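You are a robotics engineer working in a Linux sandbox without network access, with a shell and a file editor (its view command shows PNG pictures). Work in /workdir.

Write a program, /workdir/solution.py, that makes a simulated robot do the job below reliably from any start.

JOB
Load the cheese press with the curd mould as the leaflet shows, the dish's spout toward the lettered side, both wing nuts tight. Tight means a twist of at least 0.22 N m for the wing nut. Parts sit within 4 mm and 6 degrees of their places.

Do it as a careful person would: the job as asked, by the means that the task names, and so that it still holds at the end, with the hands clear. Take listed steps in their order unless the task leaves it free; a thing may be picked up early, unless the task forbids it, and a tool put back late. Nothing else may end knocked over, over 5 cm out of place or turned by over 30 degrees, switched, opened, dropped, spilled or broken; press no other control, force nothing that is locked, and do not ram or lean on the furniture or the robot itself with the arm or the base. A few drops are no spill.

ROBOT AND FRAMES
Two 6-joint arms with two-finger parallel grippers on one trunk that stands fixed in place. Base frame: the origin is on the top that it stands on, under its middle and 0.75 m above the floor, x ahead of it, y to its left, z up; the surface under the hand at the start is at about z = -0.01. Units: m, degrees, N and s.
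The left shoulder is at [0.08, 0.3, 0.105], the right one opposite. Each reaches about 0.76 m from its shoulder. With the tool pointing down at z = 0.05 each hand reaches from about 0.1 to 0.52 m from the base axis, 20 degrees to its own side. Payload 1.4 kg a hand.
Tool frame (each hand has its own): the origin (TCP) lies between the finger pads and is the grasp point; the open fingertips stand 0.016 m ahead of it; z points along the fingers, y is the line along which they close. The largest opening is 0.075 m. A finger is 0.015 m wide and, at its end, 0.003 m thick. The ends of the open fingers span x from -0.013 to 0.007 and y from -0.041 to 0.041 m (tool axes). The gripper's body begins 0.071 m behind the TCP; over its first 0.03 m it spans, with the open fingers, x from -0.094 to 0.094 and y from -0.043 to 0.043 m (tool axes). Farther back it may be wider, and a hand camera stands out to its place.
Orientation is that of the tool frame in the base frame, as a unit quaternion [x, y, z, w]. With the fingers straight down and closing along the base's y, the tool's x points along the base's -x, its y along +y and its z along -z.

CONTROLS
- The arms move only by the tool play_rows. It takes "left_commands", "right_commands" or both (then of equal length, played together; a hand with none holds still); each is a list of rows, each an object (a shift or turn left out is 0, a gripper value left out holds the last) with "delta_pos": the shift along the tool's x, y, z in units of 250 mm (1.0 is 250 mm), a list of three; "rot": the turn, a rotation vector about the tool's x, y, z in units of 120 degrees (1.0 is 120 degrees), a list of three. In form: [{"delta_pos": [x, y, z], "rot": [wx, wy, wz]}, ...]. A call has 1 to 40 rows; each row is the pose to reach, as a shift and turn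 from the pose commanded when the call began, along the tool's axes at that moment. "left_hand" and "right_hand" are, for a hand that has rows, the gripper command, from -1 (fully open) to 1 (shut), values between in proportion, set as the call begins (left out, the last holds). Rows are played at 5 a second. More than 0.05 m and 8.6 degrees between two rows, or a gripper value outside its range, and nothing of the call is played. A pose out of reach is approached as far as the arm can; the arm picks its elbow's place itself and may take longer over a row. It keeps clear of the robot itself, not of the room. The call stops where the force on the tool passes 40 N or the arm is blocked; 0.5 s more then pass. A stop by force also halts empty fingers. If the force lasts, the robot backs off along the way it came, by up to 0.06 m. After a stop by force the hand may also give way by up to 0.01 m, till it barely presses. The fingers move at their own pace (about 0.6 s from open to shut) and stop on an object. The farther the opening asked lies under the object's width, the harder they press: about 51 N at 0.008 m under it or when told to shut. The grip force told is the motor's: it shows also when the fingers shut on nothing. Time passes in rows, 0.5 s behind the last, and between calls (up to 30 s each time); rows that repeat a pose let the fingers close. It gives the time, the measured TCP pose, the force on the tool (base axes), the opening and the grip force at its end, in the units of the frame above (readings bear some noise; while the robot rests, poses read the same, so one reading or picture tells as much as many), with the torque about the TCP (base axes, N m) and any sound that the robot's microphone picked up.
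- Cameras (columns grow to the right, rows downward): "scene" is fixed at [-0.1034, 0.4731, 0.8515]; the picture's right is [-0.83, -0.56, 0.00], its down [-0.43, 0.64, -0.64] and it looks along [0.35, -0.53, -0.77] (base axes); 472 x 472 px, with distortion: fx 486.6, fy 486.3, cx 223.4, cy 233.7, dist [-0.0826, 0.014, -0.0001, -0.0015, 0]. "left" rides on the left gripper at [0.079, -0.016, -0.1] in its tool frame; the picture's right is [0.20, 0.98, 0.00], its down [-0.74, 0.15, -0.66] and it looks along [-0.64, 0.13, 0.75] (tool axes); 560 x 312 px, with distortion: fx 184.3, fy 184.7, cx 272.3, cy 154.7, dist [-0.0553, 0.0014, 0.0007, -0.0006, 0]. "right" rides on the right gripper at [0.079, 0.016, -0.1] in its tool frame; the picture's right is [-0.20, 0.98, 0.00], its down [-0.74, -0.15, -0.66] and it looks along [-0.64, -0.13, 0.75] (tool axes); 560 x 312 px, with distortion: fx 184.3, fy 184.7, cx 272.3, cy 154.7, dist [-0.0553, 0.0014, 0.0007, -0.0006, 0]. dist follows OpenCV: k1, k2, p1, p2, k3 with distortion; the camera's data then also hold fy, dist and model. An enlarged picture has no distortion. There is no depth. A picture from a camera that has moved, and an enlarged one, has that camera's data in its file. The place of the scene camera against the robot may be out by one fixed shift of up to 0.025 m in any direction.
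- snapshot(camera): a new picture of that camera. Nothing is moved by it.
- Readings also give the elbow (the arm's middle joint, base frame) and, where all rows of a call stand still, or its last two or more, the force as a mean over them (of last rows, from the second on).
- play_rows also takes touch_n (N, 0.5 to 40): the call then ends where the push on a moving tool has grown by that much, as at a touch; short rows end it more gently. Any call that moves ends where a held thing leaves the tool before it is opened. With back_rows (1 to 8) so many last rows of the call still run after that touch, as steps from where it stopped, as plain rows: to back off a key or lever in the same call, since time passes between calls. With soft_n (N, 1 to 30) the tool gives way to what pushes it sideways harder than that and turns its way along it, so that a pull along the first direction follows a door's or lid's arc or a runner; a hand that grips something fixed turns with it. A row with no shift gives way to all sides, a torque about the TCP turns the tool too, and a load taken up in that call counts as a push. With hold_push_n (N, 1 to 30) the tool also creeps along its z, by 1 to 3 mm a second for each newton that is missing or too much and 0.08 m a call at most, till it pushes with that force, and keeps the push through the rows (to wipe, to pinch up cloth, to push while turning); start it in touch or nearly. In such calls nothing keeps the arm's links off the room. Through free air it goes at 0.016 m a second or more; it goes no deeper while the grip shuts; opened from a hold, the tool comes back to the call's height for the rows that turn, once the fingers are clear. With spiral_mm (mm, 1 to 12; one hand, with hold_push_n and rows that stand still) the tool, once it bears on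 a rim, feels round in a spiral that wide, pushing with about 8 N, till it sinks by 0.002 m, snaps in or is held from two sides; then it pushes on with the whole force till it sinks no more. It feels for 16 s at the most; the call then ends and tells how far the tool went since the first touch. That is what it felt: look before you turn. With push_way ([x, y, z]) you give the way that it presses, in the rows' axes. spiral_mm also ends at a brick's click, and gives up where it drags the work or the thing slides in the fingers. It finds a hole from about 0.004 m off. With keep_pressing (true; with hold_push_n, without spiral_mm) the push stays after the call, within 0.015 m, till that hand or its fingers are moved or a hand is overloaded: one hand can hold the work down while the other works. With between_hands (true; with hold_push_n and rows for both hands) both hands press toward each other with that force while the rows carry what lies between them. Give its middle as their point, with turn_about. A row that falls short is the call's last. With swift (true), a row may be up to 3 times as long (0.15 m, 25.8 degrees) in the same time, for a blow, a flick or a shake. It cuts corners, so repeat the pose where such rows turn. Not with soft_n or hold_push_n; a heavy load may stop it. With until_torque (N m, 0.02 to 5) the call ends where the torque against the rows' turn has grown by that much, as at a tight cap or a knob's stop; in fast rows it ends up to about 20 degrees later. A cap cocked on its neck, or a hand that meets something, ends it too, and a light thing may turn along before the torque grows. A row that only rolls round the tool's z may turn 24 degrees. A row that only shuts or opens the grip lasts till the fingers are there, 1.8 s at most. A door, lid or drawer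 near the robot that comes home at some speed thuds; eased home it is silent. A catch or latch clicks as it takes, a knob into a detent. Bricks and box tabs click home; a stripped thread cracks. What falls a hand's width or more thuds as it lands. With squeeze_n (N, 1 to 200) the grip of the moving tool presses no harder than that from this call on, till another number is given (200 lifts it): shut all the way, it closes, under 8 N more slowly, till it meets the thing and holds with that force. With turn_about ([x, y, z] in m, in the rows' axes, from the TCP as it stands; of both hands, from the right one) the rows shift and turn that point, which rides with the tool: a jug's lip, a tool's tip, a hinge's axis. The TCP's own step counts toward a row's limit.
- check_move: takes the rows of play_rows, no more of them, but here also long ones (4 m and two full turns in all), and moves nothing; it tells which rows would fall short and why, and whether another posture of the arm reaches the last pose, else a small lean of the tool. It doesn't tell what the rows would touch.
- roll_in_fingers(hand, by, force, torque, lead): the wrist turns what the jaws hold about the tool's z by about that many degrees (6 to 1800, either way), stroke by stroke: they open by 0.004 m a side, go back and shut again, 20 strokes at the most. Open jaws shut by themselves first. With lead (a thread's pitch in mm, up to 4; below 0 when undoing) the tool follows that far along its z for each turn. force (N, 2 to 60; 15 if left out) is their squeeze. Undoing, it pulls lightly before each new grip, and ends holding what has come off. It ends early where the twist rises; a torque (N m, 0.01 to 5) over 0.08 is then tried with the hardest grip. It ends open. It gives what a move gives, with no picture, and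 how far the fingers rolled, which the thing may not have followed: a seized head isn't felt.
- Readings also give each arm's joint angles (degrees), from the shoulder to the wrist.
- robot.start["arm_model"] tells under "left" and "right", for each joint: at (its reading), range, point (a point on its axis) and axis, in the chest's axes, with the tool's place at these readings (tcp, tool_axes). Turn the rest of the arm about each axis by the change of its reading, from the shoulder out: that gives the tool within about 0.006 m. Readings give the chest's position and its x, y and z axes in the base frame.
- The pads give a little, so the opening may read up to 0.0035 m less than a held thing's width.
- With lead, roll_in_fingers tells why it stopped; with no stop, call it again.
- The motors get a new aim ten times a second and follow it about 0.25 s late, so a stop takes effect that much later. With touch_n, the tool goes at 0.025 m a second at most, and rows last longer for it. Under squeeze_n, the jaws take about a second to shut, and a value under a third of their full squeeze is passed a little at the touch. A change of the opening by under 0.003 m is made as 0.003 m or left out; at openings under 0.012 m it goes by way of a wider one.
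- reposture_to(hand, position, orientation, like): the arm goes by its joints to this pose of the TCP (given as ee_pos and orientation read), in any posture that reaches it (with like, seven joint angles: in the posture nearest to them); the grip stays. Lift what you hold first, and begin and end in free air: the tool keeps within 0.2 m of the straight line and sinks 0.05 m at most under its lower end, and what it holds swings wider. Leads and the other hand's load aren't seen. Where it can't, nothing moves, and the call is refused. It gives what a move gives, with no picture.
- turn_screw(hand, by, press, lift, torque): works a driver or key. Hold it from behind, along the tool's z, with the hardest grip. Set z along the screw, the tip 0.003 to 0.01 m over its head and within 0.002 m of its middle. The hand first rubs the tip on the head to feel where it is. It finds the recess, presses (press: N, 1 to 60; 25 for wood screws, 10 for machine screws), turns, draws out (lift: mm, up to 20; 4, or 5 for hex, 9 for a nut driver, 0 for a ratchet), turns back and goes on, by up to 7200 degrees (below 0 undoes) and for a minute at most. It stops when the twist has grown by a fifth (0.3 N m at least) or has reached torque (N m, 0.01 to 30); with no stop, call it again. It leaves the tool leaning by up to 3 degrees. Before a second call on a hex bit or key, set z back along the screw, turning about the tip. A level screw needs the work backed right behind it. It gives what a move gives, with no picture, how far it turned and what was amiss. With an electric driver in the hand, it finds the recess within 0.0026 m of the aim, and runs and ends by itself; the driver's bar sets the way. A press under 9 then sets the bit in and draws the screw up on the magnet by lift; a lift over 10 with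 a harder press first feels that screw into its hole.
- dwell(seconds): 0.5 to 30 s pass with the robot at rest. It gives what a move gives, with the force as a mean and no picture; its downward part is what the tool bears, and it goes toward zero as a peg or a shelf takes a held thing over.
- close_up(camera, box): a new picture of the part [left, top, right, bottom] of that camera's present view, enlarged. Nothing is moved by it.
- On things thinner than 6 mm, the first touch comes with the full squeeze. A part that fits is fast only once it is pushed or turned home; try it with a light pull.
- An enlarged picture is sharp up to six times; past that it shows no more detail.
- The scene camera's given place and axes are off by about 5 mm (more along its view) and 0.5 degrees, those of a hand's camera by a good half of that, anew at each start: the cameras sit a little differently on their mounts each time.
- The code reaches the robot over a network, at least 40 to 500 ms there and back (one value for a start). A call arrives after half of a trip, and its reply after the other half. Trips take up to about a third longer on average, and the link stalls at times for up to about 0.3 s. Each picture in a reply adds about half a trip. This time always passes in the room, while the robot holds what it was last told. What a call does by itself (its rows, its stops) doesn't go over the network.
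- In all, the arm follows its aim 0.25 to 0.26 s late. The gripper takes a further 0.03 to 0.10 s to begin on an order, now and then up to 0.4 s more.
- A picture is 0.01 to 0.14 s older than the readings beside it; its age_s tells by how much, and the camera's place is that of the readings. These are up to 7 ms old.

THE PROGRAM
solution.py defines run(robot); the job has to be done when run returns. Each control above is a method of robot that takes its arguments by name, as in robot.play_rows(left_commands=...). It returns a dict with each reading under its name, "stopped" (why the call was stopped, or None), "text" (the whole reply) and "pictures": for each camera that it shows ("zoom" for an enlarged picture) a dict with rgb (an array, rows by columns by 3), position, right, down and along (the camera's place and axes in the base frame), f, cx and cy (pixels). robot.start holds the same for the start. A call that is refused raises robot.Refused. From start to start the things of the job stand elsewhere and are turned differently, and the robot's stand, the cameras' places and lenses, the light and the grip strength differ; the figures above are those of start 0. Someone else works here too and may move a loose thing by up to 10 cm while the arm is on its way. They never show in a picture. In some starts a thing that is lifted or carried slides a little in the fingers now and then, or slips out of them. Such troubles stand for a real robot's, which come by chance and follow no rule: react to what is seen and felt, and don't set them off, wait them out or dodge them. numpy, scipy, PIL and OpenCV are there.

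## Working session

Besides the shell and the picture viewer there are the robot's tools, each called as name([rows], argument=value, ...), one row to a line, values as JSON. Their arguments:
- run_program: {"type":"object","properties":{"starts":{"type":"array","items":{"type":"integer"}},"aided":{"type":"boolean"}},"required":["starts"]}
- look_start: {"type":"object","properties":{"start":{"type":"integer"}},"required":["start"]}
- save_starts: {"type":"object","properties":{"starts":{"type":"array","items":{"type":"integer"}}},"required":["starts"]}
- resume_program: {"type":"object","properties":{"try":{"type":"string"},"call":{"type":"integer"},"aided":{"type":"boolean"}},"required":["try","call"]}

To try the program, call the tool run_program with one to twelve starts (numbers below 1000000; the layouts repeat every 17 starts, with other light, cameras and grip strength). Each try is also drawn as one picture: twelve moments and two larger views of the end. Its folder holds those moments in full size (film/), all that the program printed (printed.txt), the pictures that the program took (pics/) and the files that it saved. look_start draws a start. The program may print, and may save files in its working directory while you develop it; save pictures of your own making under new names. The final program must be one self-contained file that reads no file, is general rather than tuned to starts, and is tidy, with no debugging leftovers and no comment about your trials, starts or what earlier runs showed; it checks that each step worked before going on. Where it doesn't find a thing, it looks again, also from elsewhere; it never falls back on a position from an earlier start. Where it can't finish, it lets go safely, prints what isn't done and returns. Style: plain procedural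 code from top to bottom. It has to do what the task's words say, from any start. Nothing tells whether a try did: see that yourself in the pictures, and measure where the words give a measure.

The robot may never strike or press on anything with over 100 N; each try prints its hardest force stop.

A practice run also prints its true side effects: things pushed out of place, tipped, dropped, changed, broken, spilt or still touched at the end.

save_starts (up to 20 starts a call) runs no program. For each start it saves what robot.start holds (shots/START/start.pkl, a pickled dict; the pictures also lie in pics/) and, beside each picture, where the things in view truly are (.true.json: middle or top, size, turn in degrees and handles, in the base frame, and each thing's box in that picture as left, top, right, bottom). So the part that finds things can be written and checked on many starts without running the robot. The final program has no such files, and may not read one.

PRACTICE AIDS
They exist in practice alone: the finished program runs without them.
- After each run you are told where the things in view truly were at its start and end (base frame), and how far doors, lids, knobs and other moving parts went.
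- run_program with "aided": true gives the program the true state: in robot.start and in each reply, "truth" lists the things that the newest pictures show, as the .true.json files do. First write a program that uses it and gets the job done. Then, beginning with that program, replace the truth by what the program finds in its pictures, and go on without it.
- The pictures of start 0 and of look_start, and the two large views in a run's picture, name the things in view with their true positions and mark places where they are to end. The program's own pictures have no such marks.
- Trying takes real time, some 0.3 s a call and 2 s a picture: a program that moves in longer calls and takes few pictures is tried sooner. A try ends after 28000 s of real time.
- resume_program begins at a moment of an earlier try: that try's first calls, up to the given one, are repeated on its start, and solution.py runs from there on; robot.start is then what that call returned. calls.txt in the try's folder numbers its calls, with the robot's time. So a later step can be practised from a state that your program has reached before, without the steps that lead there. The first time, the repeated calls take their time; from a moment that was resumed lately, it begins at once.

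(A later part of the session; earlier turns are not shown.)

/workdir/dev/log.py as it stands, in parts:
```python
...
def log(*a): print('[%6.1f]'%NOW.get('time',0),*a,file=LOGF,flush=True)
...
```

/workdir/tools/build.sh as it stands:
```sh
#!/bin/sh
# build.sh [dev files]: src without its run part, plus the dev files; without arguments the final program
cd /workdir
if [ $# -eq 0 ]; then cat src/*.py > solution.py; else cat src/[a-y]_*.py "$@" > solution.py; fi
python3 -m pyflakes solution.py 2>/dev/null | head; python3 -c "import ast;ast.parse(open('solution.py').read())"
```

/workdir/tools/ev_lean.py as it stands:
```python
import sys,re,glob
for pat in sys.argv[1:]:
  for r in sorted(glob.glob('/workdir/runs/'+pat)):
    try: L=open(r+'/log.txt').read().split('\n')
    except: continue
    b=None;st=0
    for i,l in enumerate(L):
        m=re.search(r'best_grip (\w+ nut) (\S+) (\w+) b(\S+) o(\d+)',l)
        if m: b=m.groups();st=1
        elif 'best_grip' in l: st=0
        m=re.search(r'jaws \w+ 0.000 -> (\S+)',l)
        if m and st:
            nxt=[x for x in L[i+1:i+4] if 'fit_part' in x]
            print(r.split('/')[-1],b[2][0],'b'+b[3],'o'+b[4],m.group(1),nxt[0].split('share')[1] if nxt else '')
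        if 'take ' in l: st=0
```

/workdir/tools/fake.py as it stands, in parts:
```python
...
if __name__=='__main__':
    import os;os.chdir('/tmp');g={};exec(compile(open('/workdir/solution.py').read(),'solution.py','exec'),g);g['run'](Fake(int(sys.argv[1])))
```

View /workdir/runs/037_start60/film.png

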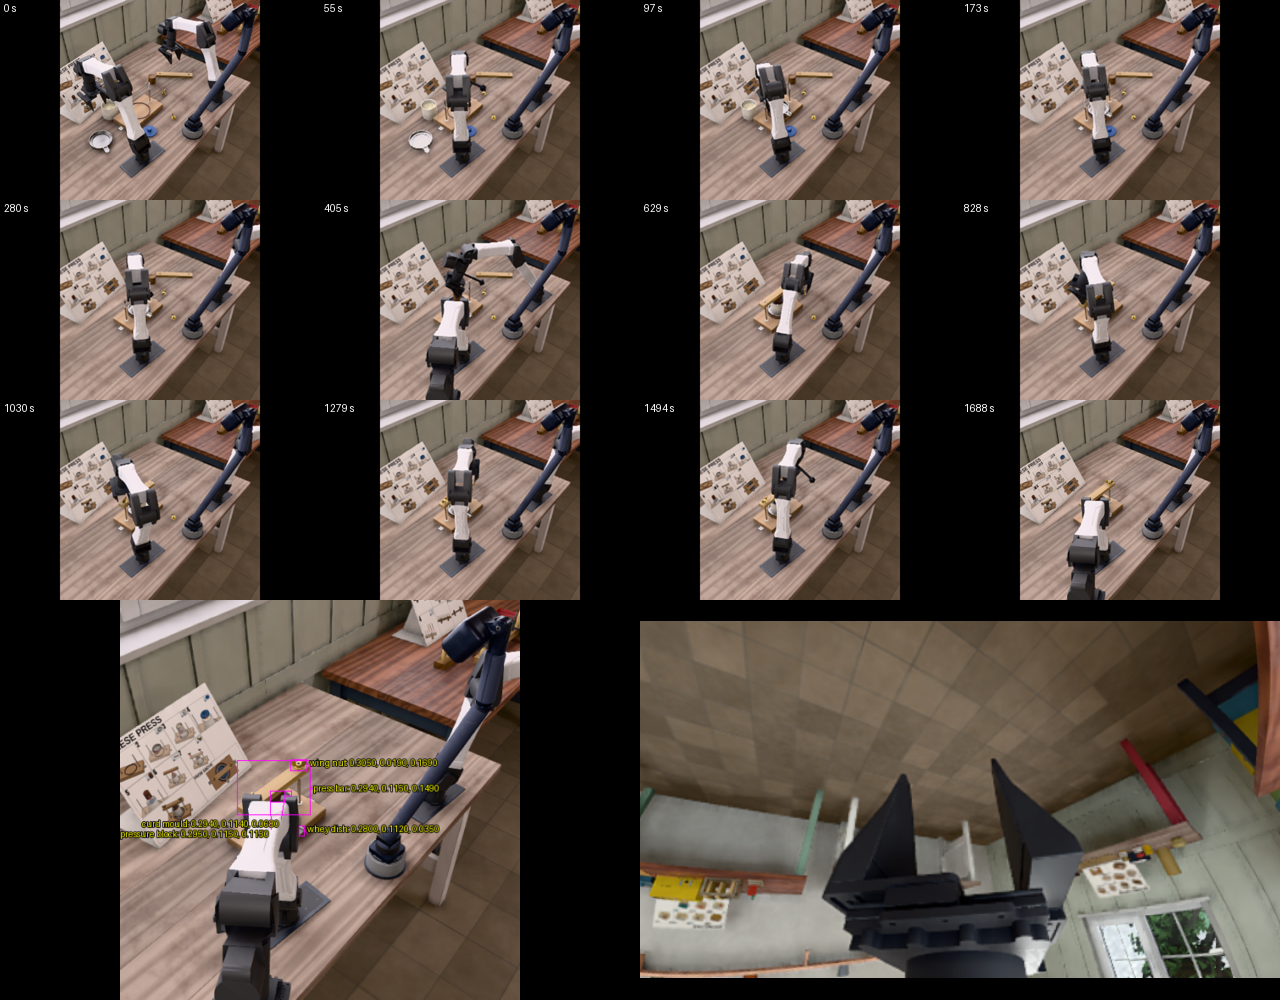

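```bash
cd /workdir && awk -F'[][]' '$2>640 && $2<760' runs/037_start45/log.txt | grep -v "fit_press\|observe" | cut -c1-130 | head -60; echo; awk -F'[][]' '$2>1255 && $2<1310' runs/037_start52/log.txt | grep -v "observe" | cut -c1-130 | head -50
```

```text
[ 650.7]   settle right off 0.6 [ 0.6  0.1  0.1  0.1  0.2 -0.2]
[ 650.7]    fit_part #114 first nut share 0.49 step [ 0.5 -0.3  0.   0.1  0.1 -0.1]
[ 653.0]    jaws right 0.000 -> 0.0147 58N call 268
[ 655.5]   glide right True miss [-0.4  0.3  0.6 -0.  -0.   0.1] F[ 0. -0. -3.]
[ 655.5]    fit_part #115 first nut share 0.54 step [-0.1 -0.  -0.1 -0.4  0.7  0.2]
[ 655.5]   check_hold True part [ -35.3 -251.9   40.5] y80.4 t0.8
[ 655.5]  take first nut True
[ 655.5]   lookout [ 0.   0.  -0.   0.8 -0.6 -0. ]
[ 663.5]   travel right q[ 57.  42.  26.  83.  71. -35.] miss [-1.2  3.1  3.9  1.2 -0.5  0.7]
[ 663.5]    fit_part #116,117 first nut share 0.56 step [ 0.1  0.2 -0.   0.3 -0.6  0.1]
[ 663.5]   check_hold True part [ -0.9  98.7 204. ] y100.8 t2.9
[ 663.5]   sight_press True [-0.5  0.9 -1.   4.8 -0.8 -2.6]
[ 663.5]   sight_rod part [ -2.7  94.3 203. ] y100.5 t2.1
[ 667.6]    glide right True miss [ 0.9 -0.7 -1.7 -0.4  0.6 -0.4] F[1. 3. 2.]
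[ 667.6]   settle right off 1.6 [ 0.9 -0.7 -1.7 -0.4  0.6 -0.4]
[ 667.6]    fit_part #120,121 first nut share 0.60 step [ 0.1 -0.3  0.1 -0.2 -0.  -0.2]
[ 667.6]   check_hold True part [  0.8  93.8 181.4] y99.4 t0.8
[ 667.6]   sight_rod part [  1.5  94.8 180.3] y99.4 t0.8
[ 683.7]   settle right off 2.4 [ 0.3  1.   3.4  0.5 -0.6 -0. ]
[ 683.7]    fit_part #123,124 first nut share 0.59 step [  0.1  -0.   -0.2   0.4  -0.4 -22.5]
[ 683.7]   check_hold True part [  0.6  96.2 178.2] y77.4 t1.3
[ 683.7]   sight_rod part [  2.1  95.2 178.5] y77.4 t1.3
[ 699.9]   settle right off 6.3 [ 2.9  4.7 -4.2  0.8 -0.1  0.1]
[ 699.9] TROUBLE the first nut cannot be brought over its place
[ 705.0]  ease right miss [ 7.7  8.8  6.4  2.5 -2.2 -0.2] F[2. 4. 1.]
[ 711.4]  travel right q[  6. -13. 125.  67.  61. -95.] miss [ 0.1 -1.8 -1.5 -0.3 -1.1  0.1]
[ 711.4]   fit_part #126 first nut share 0.60 step [-0.1  0.1  0.1 -0.1  0.2 -0.3]
[ 711.4]  check_hold True part [ -34.3 -253.9   68.5] y79.9 t1.0
[ 713.9]   glide right True miss [-1.9  0.1 -0.6 -0.4 -0.7  0.3] F[-0. -0.  2.]
[ 713.9]  settle right off 1.7 [-1.9  0.1 -0.6 -0.4 -0.7  0.3]
[ 715.9]  glide right True miss [ 0.1 -1.3  2.2  0.1 -0.5 -0.4] F[-1.  1.  6.]
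[ 717.4]  jaws right 0.036 -> 0.0357 0N call 294
[ 719.8]  glide right True miss [ 0.6 -0.7  0.2  0.2 -0.1 -0.2] F[ 1.  0. -2.]
[ 719.8]  best_grip first nut 3.1 right b-30 o36
[ 721.2]  jaws right 0.036 -> 0.0357 0N call 296
[ 721.2]  permitted right True
[ 724.0]   travel right q[  7. -22. 124.  64.  62. -68.] miss [-0.7  2.4  2.2  0.4 -0.2  0.7]
[ 724.0]    fit_part #127 first nut share 0.61 step [-5.1  0.2 -1.4  0.   0.6  6.4]
[ 729.3]   settle right off 1.2 [-0.5 -0.2 -1.8 -0.2  0.1 -0.1]
[ 729.3]    fit_part #128 first nut share 0.60 step [-0.1 -0.4 -0.1  0.1 -0.  -0.5]
[ 732.0]    glide right True miss [ 2.6  0.3  0.1 -0.1 -0.4  0. ] F[1. 1. 2.]
[ 732.0]   settle right off 2.6 [ 2.6  0.3  0.1 -0.1 -0.4  0. ]
[ 732.0]    fit_part #129 first nut share 0.54 step [ 0.7 -0.2  0.1  0.2  0.  -0.5]
[ 733.5]    glide right True miss [ 0.9 -0.8  0.5 -0.  -0.1 -0.2] F[-1. -0.  2.]
[ 733.5]   settle right off 1.3 [ 0.9 -0.8  0.5 -0.  -0.1 -0.2]
[ 735.7]   glide right True miss [-0.2  2.1  0.4  0.   0.1 -0.1] F[-0. -1.  1.]
[ 740.5]   settle right off 0.9 [ 0.5  0.7  0.4  0.1 -0.1  0.1]
[ 740.5]    fit_part #130 first nut share 0.48 step [ 1.1  0.9 -0.   0.1  0.   0.4]
[ 742.5]    jaws right 0.000 -> 0.0147 58N call 307
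[ 744.9]   glide right True miss [-2.1  0.2  0.4 -0.1  0.1  0.1] F[-0.  0. -2.]
[ 744.9]    fit_part #131 first nut share 0.52 step [-0.1  0.1 -0.2 -0.4  0.4 -0.1]
[ 744.9]   check_hold True part [ -36.5 -253.6   40.1] y85.5 t0.7
[ 744.9]  take first nut True
[ 744.9]   lookout [ 0.   0.  -0.   0.8 -0.6 -0. ]
[ 752.8]   travel right q[ 58.  43.  23.  85.  71. -36.] miss [ 9.  17.6 11.5  4.7 -2.7  0.4]
[ 752.8]    fit_part #132,133 first nut share 0.55 step [ 0.1  0.2 -0.   0.1 -0.7  0.2]
[ 752.8]   check_hold True part [  9.9 114.5 212. ] y100.6 t6.9
[ 752.8]   sight_press True [ 0.1  0.1 -1.6  5.4  0.8 -2. ]
[ 752.8]   sight_rod part [  5.2 114.  209.6] y100.5 t6.2
[ 757.8]    glide right True miss [ 0.7 -3.  -6.8 -1.5  1.  -0.8] F[5. 6. 4.]

[1255.5]   settle right off 1.5 [-0.6 -0.  -2.3 -0.2  0.2  0. ]
[1255.5]    fit_part #185 second nut share 0.48 step [ 0.   0.1  0.4 -0.   0.1  0. ]
[1257.7]    jaws right 0.000 -> 0.0226 60N call 469
[1259.2]    jaws right 0.036 -> 0.0356 0N call 470
[1269.1]    settle right off 2.1 [-1.5 -0.1 -2.4 -0.2  0.3  0.1]
[1269.1]     fit_part #186 second nut share 0.46 step [-0.3  0.4  0.3 -0.   0.   0. ]
[1271.4]    jaws right 0.000 -> 0.0029 60N call 474
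[1271.4]   shut_on False
[1273.0]   jaws right 0.036 -> 0.0359 0N call 475
[1274.7]   glide right True miss [-0.2  0.4 -1.3 -0.1  0.  -0. ] F[-1. -0. -3.]
[1274.7]  take second nut False
[1274.7]  best_grip second nut 8.3 right b-40 o42
[1274.7]  stopover second nut 7.9 [150.   0.   0.] y75.0 t0.0
[1280.2]  jaws right 0.042 -> 0.0419 0N call 477
[1280.2]  permitted right True
[1283.1]   travel right q[ 25.  58.  26.  54.  77. -12.] miss [ 1.6 -0.8 16.2  0.8 -1.6 -0.2]
[1283.1]    fit_part #187 second nut share 0.45 step [-0.5  0.8 -0.1 -0.1 -0.1  4.6]
[1285.2]    glide right True miss [-2.9 -1.9 -3.  -0.6  0.8 -0. ] F[-2. -1.  0.]
[1285.2]   settle right off 4.1 [-3.3 -2.1 -3.3  0.9 -2.3  0. ]
[1285.2]    fit_part #188 second nut share 0.14 step [ 0.6 -0.5 -2.2  0.   0.2  1.1]
[1285.2]    fit_part #189 second nut share 0.54 step [26.7 11.6 -2.   0.1 -0.1 -5.4]
[1285.2]  take second nut False
[1285.2]  best_grip second nut 8.8 right b-45 o36
[1285.2]  stopover second nut 11.0 [150.   0.   0.] y75.0 t0.0
[1292.0]  jaws right 0.036 -> 0.0359 0N call 483
[1292.0]  permitted right True
[1294.7]   travel right q[27. 60. 26. 46. 86. -0.] miss [ 1.7  3.   4.9  0.5 -0.9  0.2]
[1294.7]    fit_part #190 second nut share 0.65 step [-0.3  4.8  2.7  0.5 -0.3  0.4]
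[1294.7]   settle right off 3.4 [ 2.6 -0.9  2.2  1.2 -2.8 -0.1]
[1294.7]    fit_part #191 second nut share 0.61 step [-3.2 -1.3  0.2  0.   0.1 -0.1]
[1298.6]    glide right True miss [-2.  -0.6 -3.  -0.3  0.4 -0.1] F[3. 1. 1.]
[1298.6]   settle right off 2.8 [-2.  -0.6 -3.  -0.3  0.4 -0.1]
[1298.6]    fit_part #192 second nut share 0.46 step [ 1.2  1.4 -1.5  0.1 -0.1 -0.4]
[1300.4]    glide right True miss [ 0.4 -0.   7.1  0.2 -0.4  0.2] F[ 2. -0.  1.]
```

```bash
cd /workdir && awk -F'[][]' '$2>172 && $2<230' runs/037_start54/log.txt | grep -v "fit_press\|observe" | cut -c1-130 | head -30; python3 tools/ev_lean.py '037_*' | sort -k3,3 | cut -c1-110
```

```text
[ 176.0]   settle right off 2.4 [ 0.2 -0.5 -3.9 -0.1  0.8 -0. ]
[ 177.6]   glide right True miss [-0.1  1.1  0.1 -0.1  0.1  0.2] F[5. 0. 2.]
[ 177.6]   settle right off 1.1 [-0.1  1.1  0.1 -0.1  0.1  0.2]
[ 177.6]    fit_part #38 mould share 0.67 step [-0.4  1.8  0.3  0.2 -0.   0.1]
[ 179.2]    jaws right 0.000 -> 0.0053 50N call 81
[ 181.6]    note STOP stopped in row 7 (right hand): the held thing left the tool; the commanded pose is now the measured one | ti
[ 182.3]    steady stopped in row 7 (right hand): the held thing left the tool; the commanded pose is now the measured one
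[ 183.1] TROUBLE the mould has slipped out
[ 183.1]  forget mould
[ 193.3]  travel right q[-130.   12.   67.   82.   90.    0.] miss [ 2.5  0.4  1.1 -0.5 -0.1  0.3]
[ 193.3]   fit_part #40 mould share 0.76 step [ 7.9  3.5 -8.9  0.  -0.1  0. ]
[ 193.3]  recognise scene mould [('mould', '[ 400.9 -244.5    0. ] y0.0 t0.0')]
[ 193.3]  best_grip mould 0.3 right b-5 o20
[ 195.2]  jaws right 0.020 -> 0.0199 0N call 89
[ 195.2]  permitted right True
[ 205.6]   travel right q[-0. 15. 86. 71. 91.  9.] miss [ 0.   1.   3.4  0.1 -0.9 -0.1]
[ 205.6]    fit_part #41 mould share 0.80 step [-2.6 -3.  -1.4 -0.1  0.2  0. ]
[ 210.6]   settle right off 2.4 [ 0.3  0.4  3.9  0.1 -0.7 -0. ]
[ 210.6]    fit_part #42 mould share 0.79 step [-0.  -1.8  0.4  0.  -0.1 -0.1]
[ 212.0]    glide right True miss [-1.1 -1.6 -1.7 -0.1  0.   0. ] F[-0.  3.  2.]
[ 212.0]   settle right off 2.2 [-1.1 -1.6 -1.7 -0.1  0.   0. ]
[ 212.0]    fit_part #43 mould share 0.76 step [ 0.4 -1.  -0.2 -0.1 -0.1 -0.1]
[ 213.2]    glide right True miss [-0.4  1.6 -0.6  0.1 -0.  -0. ] F[ 0. -1.  3.]
[ 213.2]   settle right off 1.7 [-0.4  1.6 -0.6  0.1 -0.  -0. ]
[ 214.8]   glide right True miss [ 0.5 -1.2 -1.1 -0.2  0.2 -0.1] F[-0.  0.  1.]
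[ 224.3]   settle right off 1.2 [-0.  -0.8 -1.3 -0.2  0.4 -0.1]
[ 224.3]    fit_part #44 mould share 0.68 step [ 0.1  1.6  1.1  0.1 -0.1  0.1]
037_start58 r b-10 o60 0.0421  0.61 step [ 0.9  0.6 -0.8  0.3 -0.1  0.4]
037_start45 r b-15 o60 0.0421  0.56 step [-0.1 -0.1 -0.4  0.7 -0.3  0.1]
037_start51 r b-15 o36 0.0149  0.56 step [-0.  -0.2  0.5 -0.3  0.4  0.1]
037_start57 r b-15 o42 0.0144  0.58 step [ 0.1  0.2 -0.3 -1.2 -0.5 -0.5]
037_start59 l b-15 o36 0.0148  0.53 step [-1.2  0.8  0.9 -0.   0.4 -0.1]
037_start60 l b-15 o42 0.0144  0.62 step [ 0.8  0.4  0.1  0.1 -0.2 -2.7]
037_start52 l b-20 o36 0.0146  0.59 step [-0.9 -0.4 -0.2 -0.  -0.2 -0.2]
037_start54 r b-20 o36 0.0149  0.52 step [ 0.2 -0.2  0.6  0.9 -0.  -0.1]
037_start54 r b-20 o36 0.0149  0.59 step [ 0.  -0.2 -0.   0.1 -0.2 -0. ]
037_start55 r b-20 o36 0.0148  0.60 step [-0.1  0.1  0.1  0.5  0.5 -0.1]
037_start56 l b-20 o36 0.0148  0.57 step [ 0.4 -0.5 -0.1  1.2  0.5 -0.1]
037_start58 l b-20 o36 0.0148  0.53 step [ 1.1  0.1  0.1  0.9 -0.4  0.1]
037_start59 r b-20 o36 0.0148  0.60 step [ 0.   0.1  0.5 -0.3  0.9  0. ]
037_start36 l b-25 o60 0.0422  0.62 step [-0.4  0.8  0.1  0.2  0.5  1.3]
037_start36 r b-25 o36 0.0146  0.64 step [ 0.5 -0.4 -0.3  0.5  0.4  0.1]
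037_start51 r b-25 o36 0.0138  0.60 step [ 0.1 -0.3 -0.  -0.2  0.   0.1]
037_start51 r b-25 o36 0.0207  0.60 step [  0.3   1.4   0.4  -0.   -0.1 -22.5]
037_start53 l b-25 o60 0.0422  0.56 step [-0.3  0.8  0.3 -0.2  0.5 -0.4]
037_start53 r b-25 o36 0.0146  0.64 step [ 1.2 -1.   0.1  0.2  0.1 -6.3]
037_start55 r b-25 o36 0.0148  0.54 step [-0.3  0.5  0.1 -0.7 -0.1  0.1]
037_start57 r b-25 o36 0.0148  0.59 step [ 1.5 -1.  -0.2  0.3  0.3  4.1]
037_start60 r b-25 o36 0.0140  0.54 step [ -1.2   0.5   2.2   0.4  -0.9 -19.6]
037_start60 r b-25 o36 0.0226  0.60 step [-0.  -0.2  0.1 -0.1 -0.1 -0.1]
037_start45 r b-30 o36 0.0147  0.52 step [-0.1  0.1 -0.2 -0.4  0.4 -0.1]
037_start45 r b-30 o36 0.0147  0.54 step [-0.1 -0.  -0.1 -0.4  0.7  0.2]
037_start56 l b-30 o42 0.0144  0.60 step [-0.6  0.5  0.1  0.2  0.  -0.4]
037_start56 r b-35 o42 0.0140  0.50 step [ 0.7 -0.7  0.3 -1.5 -1.2 -6.9]
037_start52 r b-45 o36 0.0029 
037_start52 r b-45 o36 0.0146  0.53 step [ 0.8  0.2  0.2 -0.7  0.5  0.4]
037_start52 r b-45 o36 0.0226  0.46 step [-0.3  0.4  0.3 -0.   0.   0. ]
```

```bash
cd /workdir && cat src/d_kinematics.py; cat > tools/ev_q3.py <<'E'
import re,glob,numpy as np
R=[]
for f in glob.glob('/workdir/runs/03[2-9]_*/log.txt'):
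    for l in open(f):
        m=re.search(r'travel \w+ q\[(.*?)\] miss \[(.*?)\]',l)
        if m: R.append(np.r_[np.fromstring(m.group(1),sep=' '),np.fromstring(m.group(2),sep=' ')])
R=np.array(R)
for a,b in ((0,20),(20,24),(24,28),(28,32),(32,36),(36,42),(42,50),(50,70),(70,200)):
    k=(R[:,2]>=a)&(R[:,2]<b)
    if k.any(): d=np.linalg.norm(R[k,6:9],axis=1);print(a,b,k.sum(),np.percentile(d,[50,90,100]).round(1),np.percentile(np.linalg.norm(R[k,9:],axis=1),[50,90,100]).round(1))
E
python3 tools/ev_q3.py; awk -F'[][]' '$2>757 && $2<900' runs/037_start45/log.txt | grep -v "fit_press\|observe\|fit_part\|check_hold" | cut -c1-130 | head -24
```

```text
# ---------------------------------------------------------------- the arms' reach
# The world's frame is the scene camera's, with the table at z = 0. ERRORS holds
# what is known of the robot's place in it, and for each arm of the shift and the
# joint offsets in its readings; every fit in a hand camera's picture improves it.

HANDS = ('left', 'right')
ARMS = {}
ERRORS = {}


def other_than(hand):
    return HANDS[1 - HANDS.index(hand)]


def learn_arms(start):
    """Takes the link lengths and joint ranges from the robot's own model."""
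    of_arm = [0.005, 0.005, 0.003, 0.8, 0.7, 1.3, 2.6, 1.7, 2.5]
    causes = np.diag(np.r_[0.014, 0.014, 0.004, of_arm, of_arm])
    for hand, side, first in zip(HANDS, (1, -1), (3, 12)):
        model = start['arm_model'][hand]
        point = np.array(model['point']) + start['chest position']
        tcp = np.array(model['tcp']) + start['chest position']
        axes, bend_axis = np.array(model['tool_axes']), np.array(model['axis'][5])
        wrist = point[5] + bend_axis * ((point[6] - point[5]) @ bend_axis)
        fore = point[4] - point[3]
        ARMS[hand] = dict(
            foot=point[0, :2], shoulder=(np.linalg.norm(point[1, :2] - point[0, :2]), point[1, 2]),
            upper=np.linalg.norm(point[3] - point[1]), fore=np.linalg.norm(fore),
            crank=np.degrees(np.arctan2(np.hypot(*fore[:2]), fore[2])) - model['at'][1] - model['at'][3],
            link=np.linalg.norm(wrist - point[4]), wrist=axes @ (wrist - tcp),
            range=np.array(model['range'])[[0, 1, 3, 4, 5, 6]].T, side=side,
            shift=slice(first, first + 3), offsets=slice(first + 3, first + 9))
        # Straight ahead of the shoulder, the readings place the fingertips well in spite of the offsets.
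        arm, ahead = ARMS[hand], joints(hand, shift(0.38, 0.3 * side, 0.1) @ DOWN)
        levers = links(hand, ahead + np.eye(6))[1][:, :3, 3] - links(hand, ahead)[1][:3, 3]
        causes[arm['shift']] -= levers.T @ causes[arm['offsets']]
    ERRORS.update(mean=np.r_[0, 0, 0.005, np.zeros(18)], cov=causes @ causes.T)


def links(hand, q):
    """The places of shoulder, elbow and both wrist joints, and the tool's pose, in the robot's frame."""
    arm = ARMS[hand]
    side, q = arm['side'], np.asarray(q, float)
    swing = np.radians(-side * q[..., :1])
    out = np.concatenate([np.cos(swing), np.sin(swing), 0 * swing], -1)
    places = [np.r_[arm['foot'], arm['shoulder'][1]] + arm['shoulder'][0] * out]
    slopes = np.cumsum(q[..., 1:4], -1) + (0, arm['crank'], 0)
    for k, length in enumerate((arm['upper'], arm['fore'], arm['link'])):
        slope = np.radians(slopes[..., k:k + 1])
        places.append(places[-1] + length * (out * np.sin(slope) + UP * np.cos(slope)))
    T = turns(2, -side * q[..., 0]) @ turns(1, slopes[..., 2]) @ turns(0, side * (90 - q[..., 4])) @ turns(2, -side * q[..., 5])
    T[..., :3, 3] = places[-1] - T[..., :3, :3] @ arm['wrist']
    return np.stack(places, -2), T


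def joints(hand, T):
    """The joint angles for tool poses T in the robot's frame."""
    arm = ARMS[hand]
    W = T[..., :3, :3] @ arm['wrist'] + T[..., :3, 3]
    away = W[..., :2] - arm['foot']
    radius = np.linalg.norm(away, axis=-1)
    out = np.concatenate([away / radius[..., None], 0 * W[..., :1]], -1)
    across = np.cross(UP, out)
    x, y, z = (T[..., :3, k] for k in range(3))
    pitch = np.arctan2(np.sum(z * out, -1), z[..., 2]) % (2 * np.pi)
    bend = np.arcsin(np.clip(np.sum(z * across, -1), -1, 1))
    roll = np.arctan2(np.sum(x * across, -1), np.sum(y * across, -1))
    r = radius - arm['link'] * np.sin(pitch) - arm['shoulder'][0]
    h = W[..., 2] - arm['link'] * np.cos(pitch) - arm['shoulder'][1]
    a, b = arm['upper'], arm['fore']
    stretch = (r * r + h * h - a * a - b * b) / (2 * a * b)
    elbow = np.arccos(np.clip(stretch, -1, 1))
    lift = np.arctan2(r, h) - np.arctan2(b * np.sin(elbow), a + b * np.cos(elbow))
    side, crank = arm['side'], np.radians(arm['crank'])
    return np.degrees(np.stack([-side * np.arctan2(out[..., 1], out[..., 0]), lift, elbow - crank,
                                pitch - lift - elbow + crank, np.pi / 2 + side * bend, -side * roll], -1))


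def stand(hand=None, errors=None):
    """The robot's frame in the world, or that of an arm's readings."""
    errors = ERRORS['mean'] if errors is None else errors
    return shift(*errors[:3] + (errors[ARMS[hand]['shift']] if hand else 0))


def tool(hand, q=None, errors=None):
    """Where the tool truly is in the world at the joint readings q (the present ones if left out)."""
    errors = ERRORS['mean'] if errors is None else errors
    q = ARMS[hand]['q'] if q is None else q
    return stand(hand, errors) @ links(hand, q + errors[ARMS[hand]['offsets']])[1]


def angles(hand, T):
    """The joint readings at which the tool is at the world poses T."""
    return joints(hand, inv(stand(hand)) @ T) - ERRORS['mean'][ARMS[hand]['offsets']]


def spare(hand, q):
    """By how many degrees the joints stay within their ranges, and short of a stretched elbow."""
    low, high = ARMS[hand]['range']
    return np.minimum(q - low - (0, 0, 18, 0, 0, 0), high - q).min(-1)


def bearing(hand, p):
    away = np.asarray(p)[..., :2] - ARMS[hand]['foot'] - ERRORS['mean'][:2]
    return np.degrees(np.arctan2(away[..., 1], away[..., 0]))


def leaned(hand, T, about=None, room=3.0):
    """The joint readings for T, tipped outward about a point as far as the wrist needs to reach it."""
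    about = T[:3, 3] if about is None else about
    way = turn(z=bearing(hand, carry(T, ARMS[hand]['wrist'])))
    q = angles(hand, shift(*about) @ way @ turns(1, -np.arange(0, 60.1, 0.5)) @ inv(way) @ shift(*-about) @ T)
    return q[np.argmax(np.minimum(spare(hand, q * (0, 1, 1, 1, 1, 0)), room))]


20 24 2 [12.1 20.7 22.9] [2.9 4.9 5.4]
24 28 27 [ 6.  11.9 16.7] [1.  1.9 4. ]
28 32 19 [5.5 8.7 9.7] [0.9 1.5 2.3]
32 36 21 [4.1 5.5 5.6] [0.5 0.9 1. ]
36 42 38 [ 4.7  8.6 10.5] [0.6 1.3 2.3]
42 50 45 [ 4.5  7.4 15.9] [0.6 1.2 2.3]
50 70 1080 [ 2.9  6.  16.3] [0.5 1.1 2.7]
70 200 1395 [ 2.3  4.6 10.6] [0.5 1.  3.1]
[ 757.8]    glide right True miss [ 0.7 -3.  -6.8 -1.5  1.  -0.8] F[5. 6. 4.]
[ 767.5]   settle right off 3.3 [-0.3 -1.4 -4.6 -0.8  0.4  0.1]
[ 767.5]   sight_rod part [  1.9  91.9 177. ] y99.9 t1.5
[ 783.5]   settle right off 2.4 [-0.2  1.1  3.3  0.6 -0.3  0.2]
[ 783.5]   sight_rod part [  0.6  96.4 179.5] y100.2 t1.1
[ 799.5]   settle right off 0.7 [ 0.1  0.1 -1.2 -0.2 -0.1  0.1]
[ 799.5]   sight_rod part [ -0.1  94.9 173.5] y100.0 t0.6
[ 805.9]   ease right miss [-0.   0.1  2.6  0.2 -0.2 -0.1] F[-0. -2. -2.]
[ 811.3]   stir [ 0.8 -1.  -2.3  0.1 -0.2 -0.2] F[0. 2. 1.]
[ 820.4]   ease right miss [ 1.6 -1.9 -9.9 -1.7  0.5 -0.4] F[-1. -4. -5.]
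[ 825.3]   ease right miss [ 1.3 -0.  -0.4 -0.2 -0.2  0. ] F[-2. -4. -3.]
[ 826.7]   jaws right 0.036 -> 0.0357 0N call 338
[ 830.0]   glide right True miss [ 0.5  0.1 -3.2  1.8 -1.1 -0. ] F[2. 5. 1.]
[ 830.0]  start_thread None
[ 830.0]  best_stroke left b-15 mid 319 half 60
[ 830.0]  best_stroke left b-15 mid 319 half 60
[ 831.5]  jaws left 0.060 -> 0.0603 0N call 340
[ 846.9]   travel right q[-130.   11.   68.   81.   90.   -0.] miss [-0.9  1.8  3.1 -0.8  0.6 -0.2]
[ 859.7]  travel left q[39.  3. 79. 77. 90. -3.] miss [-1.2  0.1 -1.1  0.   0.4 -0.5]
[ 859.7]   sight_press True [ 0.5 -2.1  3.6  3.9  0.3  2.1]
[ 859.7]  on_rod True [ -0.   95.  168.9] y21.5 t0.2 [(21.0, 0, 0.158)]
[ 866.2]   glide left True miss [ 0.2  0.8 -0.7  0.1 -0.   0.6] F[ 2. -3.  3.]
[ 866.2]   on_rod True [  0.   95.  168.7] y21.3 t0.2 [(21.0, 0, 0.158)]
[ 866.2]   settle left off 2.5 [-1.4 -1.9  0.8 -0.3  0.2  0.2]
```

```bash
cd /workdir && cp -r src /tmp/src_037 && cat src/a_geometry.py src/c_vision.py
```

```text
"""Loads the cheese press: dish, mould, follower, block, bar and two wing nuts.

Every part has a small model of its edges. The scene camera finds the parts on
the table; the hand cameras fit the models again from close by, so that each
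grip and each placing is steered by what the hand itself sees.
"""
from contextlib import suppress
from itertools import product

import cv2
import numpy as np
from scipy.spatial import ConvexHull
from scipy.spatial.transform import Rotation

# ---------------------------------------------------------------- frames

UP = np.array([0.0, 0.0, 1.0])
DOWN = np.diag([-1.0, 1.0, -1.0, 1.0])


def shift(x=0.0, y=0.0, z=0.0):
    T = np.eye(4)
    T[:3, 3] = x, y, z
    return T


def turn(x=0.0, y=0.0, z=0.0):
    """The frame turned by a rotation vector in degrees."""
    T = np.eye(4)
    T[:3, :3] = cv2.Rodrigues(np.radians([x, y, z]))[0]
    return T


def turns(axis, degrees):
    """A frame for each of the angles, turned about the x, y or z axis (0, 1 or 2)."""
    a = np.radians(degrees)
    T = np.tile(np.eye(4), np.shape(a) + (1, 1))
    i, j = (axis + 1) % 3, (axis + 2) % 3
    T[..., i, i] = T[..., j, j] = np.cos(a)
    T[..., i, j], T[..., j, i] = -np.sin(a), np.sin(a)
    return T


def inv(T):
    U = np.eye(4)
    U[:3, :3] = T[:3, :3].T
    U[:3, 3] = -T[:3, :3].T @ T[:3, 3]
    return U


def carry(T, points):
    return np.asarray(points) @ T[:3, :3].T + T[:3, 3]


def rotvec(T):
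    return Rotation.from_matrix(T[:3, :3]).as_rotvec(degrees=True)


def yaw_of(T):
    return np.degrees(np.arctan2(T[1, 0] - T[0, 1], T[0, 0] + T[1, 1]))


def tilt_of(T):
    return np.degrees(np.arccos(np.clip(T[2, 2], -1, 1)))


def upright(T, z=None):
    """The frame T stood level, at height z if given."""
    return shift(T[0, 3], T[1, 3], T[2, 3] if z is None else z) @ turn(z=yaw_of(T))


def nudged(T, step):
    """T moved about its own origin by a shift (m) and a turn (degrees) in the outer axes."""
    U = turn(*step[3:]) @ T
    U[:3, 3] = T[:3, 3] + step[:3]
    return U


def gap(A, B):
    """The step for nudged() that takes A to B."""
    return np.r_[B[:3, 3] - A[:3, 3], rotvec(B @ inv(A))]


def wrap(angle):
    return (angle + 180) % 360 - 180


def unit(v):
    return v / np.maximum(np.linalg.norm(v, axis=-1, keepdims=True), 1e-12)


# ---------------------------------------------------------------- pictures

def make_view(picture):
    T = np.eye(4)
    u, _, vt = np.linalg.svd(np.array([picture['right'], picture['down'], picture['along']]).T)
    T[:3, :3], T[:3, 3] = u @ vt, picture['position']
    rgb = np.asarray(picture['rgb'], np.float32) / 255
    lab = cv2.GaussianBlur(cv2.cvtColor(rgb, cv2.COLOR_RGB2LAB), (0, 0), 0.9)
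    return dict(T=T, lab=lab, rgb=rgb, f=np.array([picture['f'], picture.get('fy', picture['f'])]),
                centre=np.array([picture['cx'], picture['cy']]), dist=picture.get('dist'), cover=[], open=np.ones((1, 1), np.float32))


def pixel(view, P):
    q = carry(inv(view['T']), P)
    xy = q[..., :2] / np.maximum(q[..., 2:], 1e-3)
    if view['dist'] is not None:
        r2 = np.minimum(np.sum(xy ** 2, -1, keepdims=True), 5.0)
        xy = xy * (1 + view['dist'][0] * r2 + view['dist'][1] * r2 ** 2)
    return xy * view['f'] + view['centre']


def in_picture(view, uv, border=2):
    h, w = view['lab'].shape[:2]
    return np.all((uv >= border) & (uv < (w - 1 - border, h - 1 - border)), axis=-1)


def sample(image, uv):
    uv = np.asarray(uv, np.float32)
    return cv2.remap(image, uv[..., 0], uv[..., 1], cv2.INTER_LINEAR, borderMode=cv2.BORDER_REPLICATE)


def traced(view, body, T, others=()):
    """The body's visible edge points at pose T: place, pixel, outward normal in the picture, light side."""
    eye = view['T'][:3, 3]
    P, along, out, light = outline(body, carry(inv(T), eye))
    P, along, out = carry(T, P), along @ T[:3, :3].T, out @ T[:3, :3].T
    uv = pixel(view, P)
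    shown = in_picture(view, uv, 4)
    if len(P):
        shown &= sample(view['open'], uv[None])[0] > 0.5
    for other, U in list(others) + view['cover']:
        shown &= ~hidden(other, carry(inv(U), eye), carry(inv(U), P))
    way = pixel(view, P + 1e-4 * along) - uv
    normal = unit(way[:, ::-1] * (1, -1))
    normal *= np.sign(np.sum(normal * (pixel(view, P + 1e-4 * out) - uv), 1) + 1e-12)[:, None]
    return P[shown], uv[shown], normal[shown], light[shown]


def edge_profiles(view, uv, normal, light, reach):
    """Across each edge point: where the picture has edges that run the same way, and how clear they are."""
    s = np.arange(-np.ceil(reach) - 1, np.ceil(reach) + 1.1, 1.0)
    spots = uv[:, None] + normal[:, None] * s[:, None]
    side = 1.5 * normal[:, None, ::-1] * (1, -1)
    a, b, c = (sample(view['lab'], spots + k * side) for k in (-1, 0, 1))
    across = np.gradient(a + b + c, axis=1) / 3
    size = np.linalg.norm(across, axis=2)
    lengthwise = np.linalg.norm(c - a, axis=2) / 3
    clear = size ** 2 / (size ** 2 + 1.5 ** 2 + 3 * lengthwise ** 2) * (0.6 + 0.4 * size / (size + 5))
    clear *= np.where(light[:, None] * across[..., 0] < 0, 0.1, 1.0) * sample(view['open'], spots)
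    left, mid, right = size[:, :-2], size[:, 1:-1], size[:, 2:]
    peak = (mid >= left) & (mid > right) & in_picture(view, spots[:, 1:-1], 1)
    where = s[1:-1] + np.clip(0.5 * (right - left) / np.maximum(2 * mid - left - right, 1e-6), -0.5, 0.5)
    return where, clear[:, 1:-1] * peak


def spread_of(across, up, tilt, yaw):
    """The covariance of a pose that may be off by so many m and degrees."""
    return np.diag(np.maximum([across, across, up, tilt, tilt, yaw], 1e-5) ** 2)


def refine(views, body, T, cov, reach=0.006, others=(), anchor=None):
    """Fits the body's edges to the pictures from pose T on; cov tells how far it may be from anchor.

    Gives the pose, the share of its edges that were found, and the information
    that the pictures hold on the pose.
    """
    anchor = T if anchor is None else anchor
    prior = np.linalg.inv(cov)
    share, info = 0.0, np.zeros((6, 6))
    for width in np.r_[np.geomspace(reach, 0.0008, 5), 0.0004]:
        rows = []
        for view in views:
            P, uv, normal, light = traced(view, body, T, others)
            if len(P) < 4:
                continue
            rate = np.stack([np.sum((pixel(view, P + 1e-4 * e) - uv) * normal, 1) / 1e-4 for e in np.eye(3)], 1)
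            J = np.c_[rate, np.radians(np.cross(P - T[:3, 3], rate))]
            spread = np.maximum(0.5 * width * np.linalg.norm(rate, axis=1), 0.8)
            rows.append((J, spread, *edge_profiles(view, uv, normal, light, min(2.5 * spread.max() + 1, 60))))
        if not rows:
            return T, 0.0, np.zeros((6, 6))
        step, offset = np.zeros(6), gap(anchor, T)
        for _ in range(8):
            info, pull, found = np.zeros((6, 6)), np.zeros(6), []
            for J, spread, where, clear in rows:
                miss = where - (J @ step)[:, None]
                vote = clear * np.exp(-0.5 * (miss / spread[:, None]) ** 2)
                total = vote.sum(1)
                weight = total / (total + 0.3) / (3 * spread ** 2)
                info += J.T @ (J * weight[:, None])
                pull += J.T @ (weight * np.sum(vote * miss, 1) / (total + 1e-9))
                found.append(np.max(clear * np.exp(-0.5 * (miss / (spread[:, None] + 0.4)) ** 4), 1))
            step += np.linalg.solve(info + prior, pull - prior @ (offset + step))
        T, share = nudged(T, step), float(np.mean(np.concatenate(found)))
    return T, share, info


def agreement(view, body, T, others=(), within=0.001):
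    """The share of the body's edges that the picture shows within so much of pose T."""
    _, uv, normal, light = traced(view, body, T, others)
    if len(uv) < 4:
        return 0.0
    reach = max(1.2, within * view['f'][0] / np.linalg.norm(T[:3, 3] - view['T'][:3, 3]))
    where, clear = edge_profiles(view, uv, normal, light, 1.5 * reach)
    return float(np.sum(np.max(clear * np.exp(-0.5 * (where / reach) ** 2), 1)) / (len(uv) + 5))


def slide(view, body, T, span, turned=(0,), others=(), keep=3):
    """The best few poses for the body's edges within span of T, shifted level and turned about the vertical."""
    scale = view['f'][0] / np.linalg.norm(T[:3, 3] - view['T'][:3, 3])
    pitch = max(span / 14, 1.2 / scale)
    lab = cv2.GaussianBlur(view['lab'], (0, 0), max(0.5, 0.25 * pitch * scale))
    field = cv2.GaussianBlur(edge_field(lab), (0, 0), 0.5 * pitch * scale)
    n = int(np.ceil(span / pitch))
    grid = np.stack(np.meshgrid(*[np.arange(-n, n + 1) * pitch] * 2, [0.0]), -1).reshape(-1, 3)
    boundless = dict(view, lab=np.empty((10 ** 5, 10 ** 5, 0)), centre=view['centre'] + 5e4, open=np.ones((1, 1), np.float32))
    tried = []
    for angle in turned:
        U = nudged(T, np.r_[0, 0, 0, 0, 0, angle])
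        P, _, normal, light = traced(boundless, body, U, others)
        if len(P) < 8:
            continue
        P, normal = P[::len(P) // 150 + 1], normal[::len(P) // 150 + 1]
        uv = pixel(view, P + grid[:, None])
        double = np.c_[normal[:, 0] ** 2 - normal[:, 1] ** 2, 2 * normal[:, 0] * normal[:, 1]]
        score = np.mean(np.sum(sample(field, uv) * double, 2) * in_picture(view, uv) * sample(view['open'], uv), 1)
        tried += [(score[k], np.r_[grid[k], 0, 0, angle]) for k in np.argsort(-score)[:40]]
    best = []
    for _, step in sorted(tried, key=lambda t: -t[0]):
        if all(np.linalg.norm(step[:2] - b[:2]) > 2.5 * pitch or abs(step[5] - b[5]) > 12 for b in best):
            best.append(step)
            if len(best) == keep:
                break
    return [nudged(T, step) for step in best]


def edge_field(lab):
    """Thin edges as vectors of twice their direction's angle, so that either light side counts alike."""
    gx, gy = (cv2.Sobel(lab, cv2.CV_32F, *k, scale=0.125) for k in ((1, 0), (0, 1)))
    field = np.dstack([np.sum(gx * gx - gy * gy, 2), np.sum(2 * gx * gy, 2)])
    power = np.sum(gx * gx + gy * gy, 2)
    return field / (power + cv2.GaussianBlur(power, (0, 0), 3) + 1.0)[..., None]


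def plan_view(view, z, pitch):
    """The picture as seen from straight above, true for things at height z, and each cell's place."""
    X, Y = np.meshgrid(np.arange(-0.15, 0.80, pitch), np.arange(-0.92, 0.92, pitch))
    P = np.dstack([X, Y, np.full_like(X, z)])
    uv = pixel(view, P)
    seen = in_picture(view, uv) & (carry(inv(view['T']), P)[..., 2] > 0.03)
    scale = view['f'][0] / abs(view['T'][2, 3] - z)
    return sample(cv2.GaussianBlur(view['lab'], (0, 0), max(0.3, 0.25 * pitch * scale)), uv), seen, P


def redness(lab):
    return 100 * (lab[..., 1] + lab[..., 2] / 2) / (lab[..., 0] + 16)


def likeness(kind, lab):
    """From 0 to 1, how well colours suit the part's top."""
    L, a, b = lab[..., 0], lab[..., 1], lab[..., 2]
    chroma = np.hypot(a, b)
    if kind == 'follower':
        return np.clip((-b - 10) / 12, 0, 1)
    if standing(kind) == 'nut':
        return np.clip((b - 16) / 16, 0, 1) * np.clip((b - a) / 12, 0, 1)
    if kind in ('dish', 'mould'):
        return np.clip((L - 25) / 25, 0, 1) * np.clip((38 - chroma) / 14, 0, 1) * np.clip((b + 25) / 10, 0, 1)
    if kind == 'block-lying':
        return np.clip((redness(lab) - 20) / 20, 0, 1)
    if standing(kind) == 'block':
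        return np.clip((a + b + 4) / 10, 0, 1)
    return np.clip((a + b - 2) / 12, 0, 1) * np.clip((L - 15) / 15, 0, 1)


# The height of each part's clearest level outline, and the turns that are searched.
OUTLINES = dict(press=(0.030, range(-90, 90, 4)), dish=(0.020, [0]), mould=(0.080, [0]), follower=(0.008, [0]),
                block=(0.050, [0]), bar=(0.018, range(-90, 90, 3)), nut=(0.011, [0]))
OUTLINES['block-lying'] = (0.024, [0])


def sightings(view, kind, count, near=None):
    """The likeliest poses of a part anywhere on the table, best first; those near a given place count for more."""
    z, turned = OUTLINES[kind]
    pitch = 0.002 if kind in ('nut', 'block') else 0.003
    lab, seen, P = plan_view(view, z, pitch)
    colour = likeness(kind, lab).astype(np.float32)
    if kind in ('nut', 'block-lying'):
        tint, cells = (lab[..., 2] + 30 * colour, 17) if kind == 'nut' else (redness(lab), 35)
        tint = np.where(seen, tint, 0).astype(np.float32)
        best = cv2.GaussianBlur(cv2.morphologyEx(tint, cv2.MORPH_TOPHAT, np.ones((cells, cells), np.uint8)), (0, 0), cells / 5)
        angle = np.zeros_like(best)
    else:
        field = cv2.GaussianBlur(edge_field(lab) * seen[..., None], (0, 0), 0.8).astype(np.float32)
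        e = SHAPES[kind]['edges']
        e = e[(np.abs(e[:, 2] - z) < 0.0045) & (e[:, 5] == 0)]
        if kind == 'dish':
            e = e[np.hypot(e[:, 0], e[:, 1]) < 0.059]
        n = int(np.hypot(e[:, 0], e[:, 1]).max() / pitch) + 2
        best, angle = np.zeros(seen.shape, np.float32), np.zeros(seen.shape)
        for a in turned:
            R = turn(z=a)
            cells = np.round(carry(R, e[:, :3]) / pitch).astype(int) + n
            across = 2 * (np.arctan2(e[:, 4], e[:, 3]) + np.radians(a + 90))
            score = 0
            for k, part in enumerate((np.cos(across), np.sin(across))):
                kernel = np.zeros((2 * n + 1, 2 * n + 1), np.float32)
                np.add.at(kernel, (cells[:, 1], cells[:, 0]), part / len(e))
                score = score + cv2.filter2D(field[..., k], -1, kernel, borderType=cv2.BORDER_CONSTANT)
            angle[score > best] = a
            best = np.maximum(best, score)
        best = best * (0.2 + 0.8 * cv2.blur(colour, (9, 9)))
    best = best * seen * (np.hypot(P[..., 0] - 0.06, np.abs(P[..., 1]) - 0.3) < 0.70)
    if near is not None:
        best = best * (0.3 + np.exp(-np.sum((P - near) ** 2, 2) / 0.25 ** 2))
    found = []
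    for _ in range(count):
        k = np.unravel_index(np.argmax(best), best.shape)
        if best[k] <= 0:
            break
        found.append(shift(*P[k][:2]) @ turn(z=angle[k]))
        best[np.linalg.norm(P - P[k], axis=2) < 0.035] = 0
    return found
```

```bash
cd /workdir && tools/build.sh && cat > tools/lint.py <<'E'
import ast,re,collections
src=open('/workdir/solution.py').read();t=ast.parse(src)
loads=collections.Counter(n.id for n in ast.walk(t) if isinstance(n,ast.Name) and isinstance(n.ctx,ast.Load))
for n in t.body:
    names=[]
    if isinstance(n,(ast.FunctionDef,ast.ClassDef)): names=[n.name]
    elif isinstance(n,ast.Assign): names=[x.id for tt in n.targets for x in ast.walk(tt) if isinstance(x,ast.Name) and isinstance(x.ctx,ast.Store)]
    elif isinstance(n,(ast.Import,ast.ImportFrom)): names=[a.asname or a.name for a in n.names]
    for k in names:
        if not loads[k]: print('unused',k)
    if isinstance(n,ast.FunctionDef):
        L={x.id for x in ast.walk(n) if isinstance(x,ast.Name) and isinstance(x.ctx,ast.Load)}
        S={x.id for x in ast.walk(n) if isinstance(x,ast.Name) and isinstance(x.ctx,ast.Store)}|{a.arg for a in n.args.args}
        if S-L-{'_'}: print('unused in',n.name,S-L-{'_'})
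        d=n.args.args[len(n.args.args)-len(n.args.defaults):]
        calls=[c for c in ast.walk(t) if isinstance(c,ast.Call) and getattr(c.func,'id',None)==n.name]
        for a in d:
            i=n.args.args.index(a)
            if not any(len(c.args)>i or any(isinstance(x,ast.Starred) for x in c.args) or any(k.arg in(a.arg,None) for k in c.keywords) for c in calls): print('default never overridden',n.name,a.arg)
print('lines',src.count('\n'),'long',[(i+1,len(l)) for i,l in enumerate(src.split('\n')) if len(l)>125])
print([l for l in src.split('\n') if re.search(r'truth|open\(|pickle|print\(|log\(',l)])
E
python3 tools/lint.py
```

```text
default never overridden agreement within
unused in slide {'light'}
default never overridden route margin
default never overridden ease rows
unused in wake {'hand'}
default never overridden best_grip hands
unused run
lines 2217 long [(223, 128), (275, 134), (391, 126), (466, 127), (551, 128), (806, 128), (1126, 129), (1188, 127), (1509, 139), (1517, 126), (1568, 128), (1833, 134), (2078, 128)]
['        print(f\'Stopped, because {trouble}. Not done: {", ".join(undone)}.\')']
```

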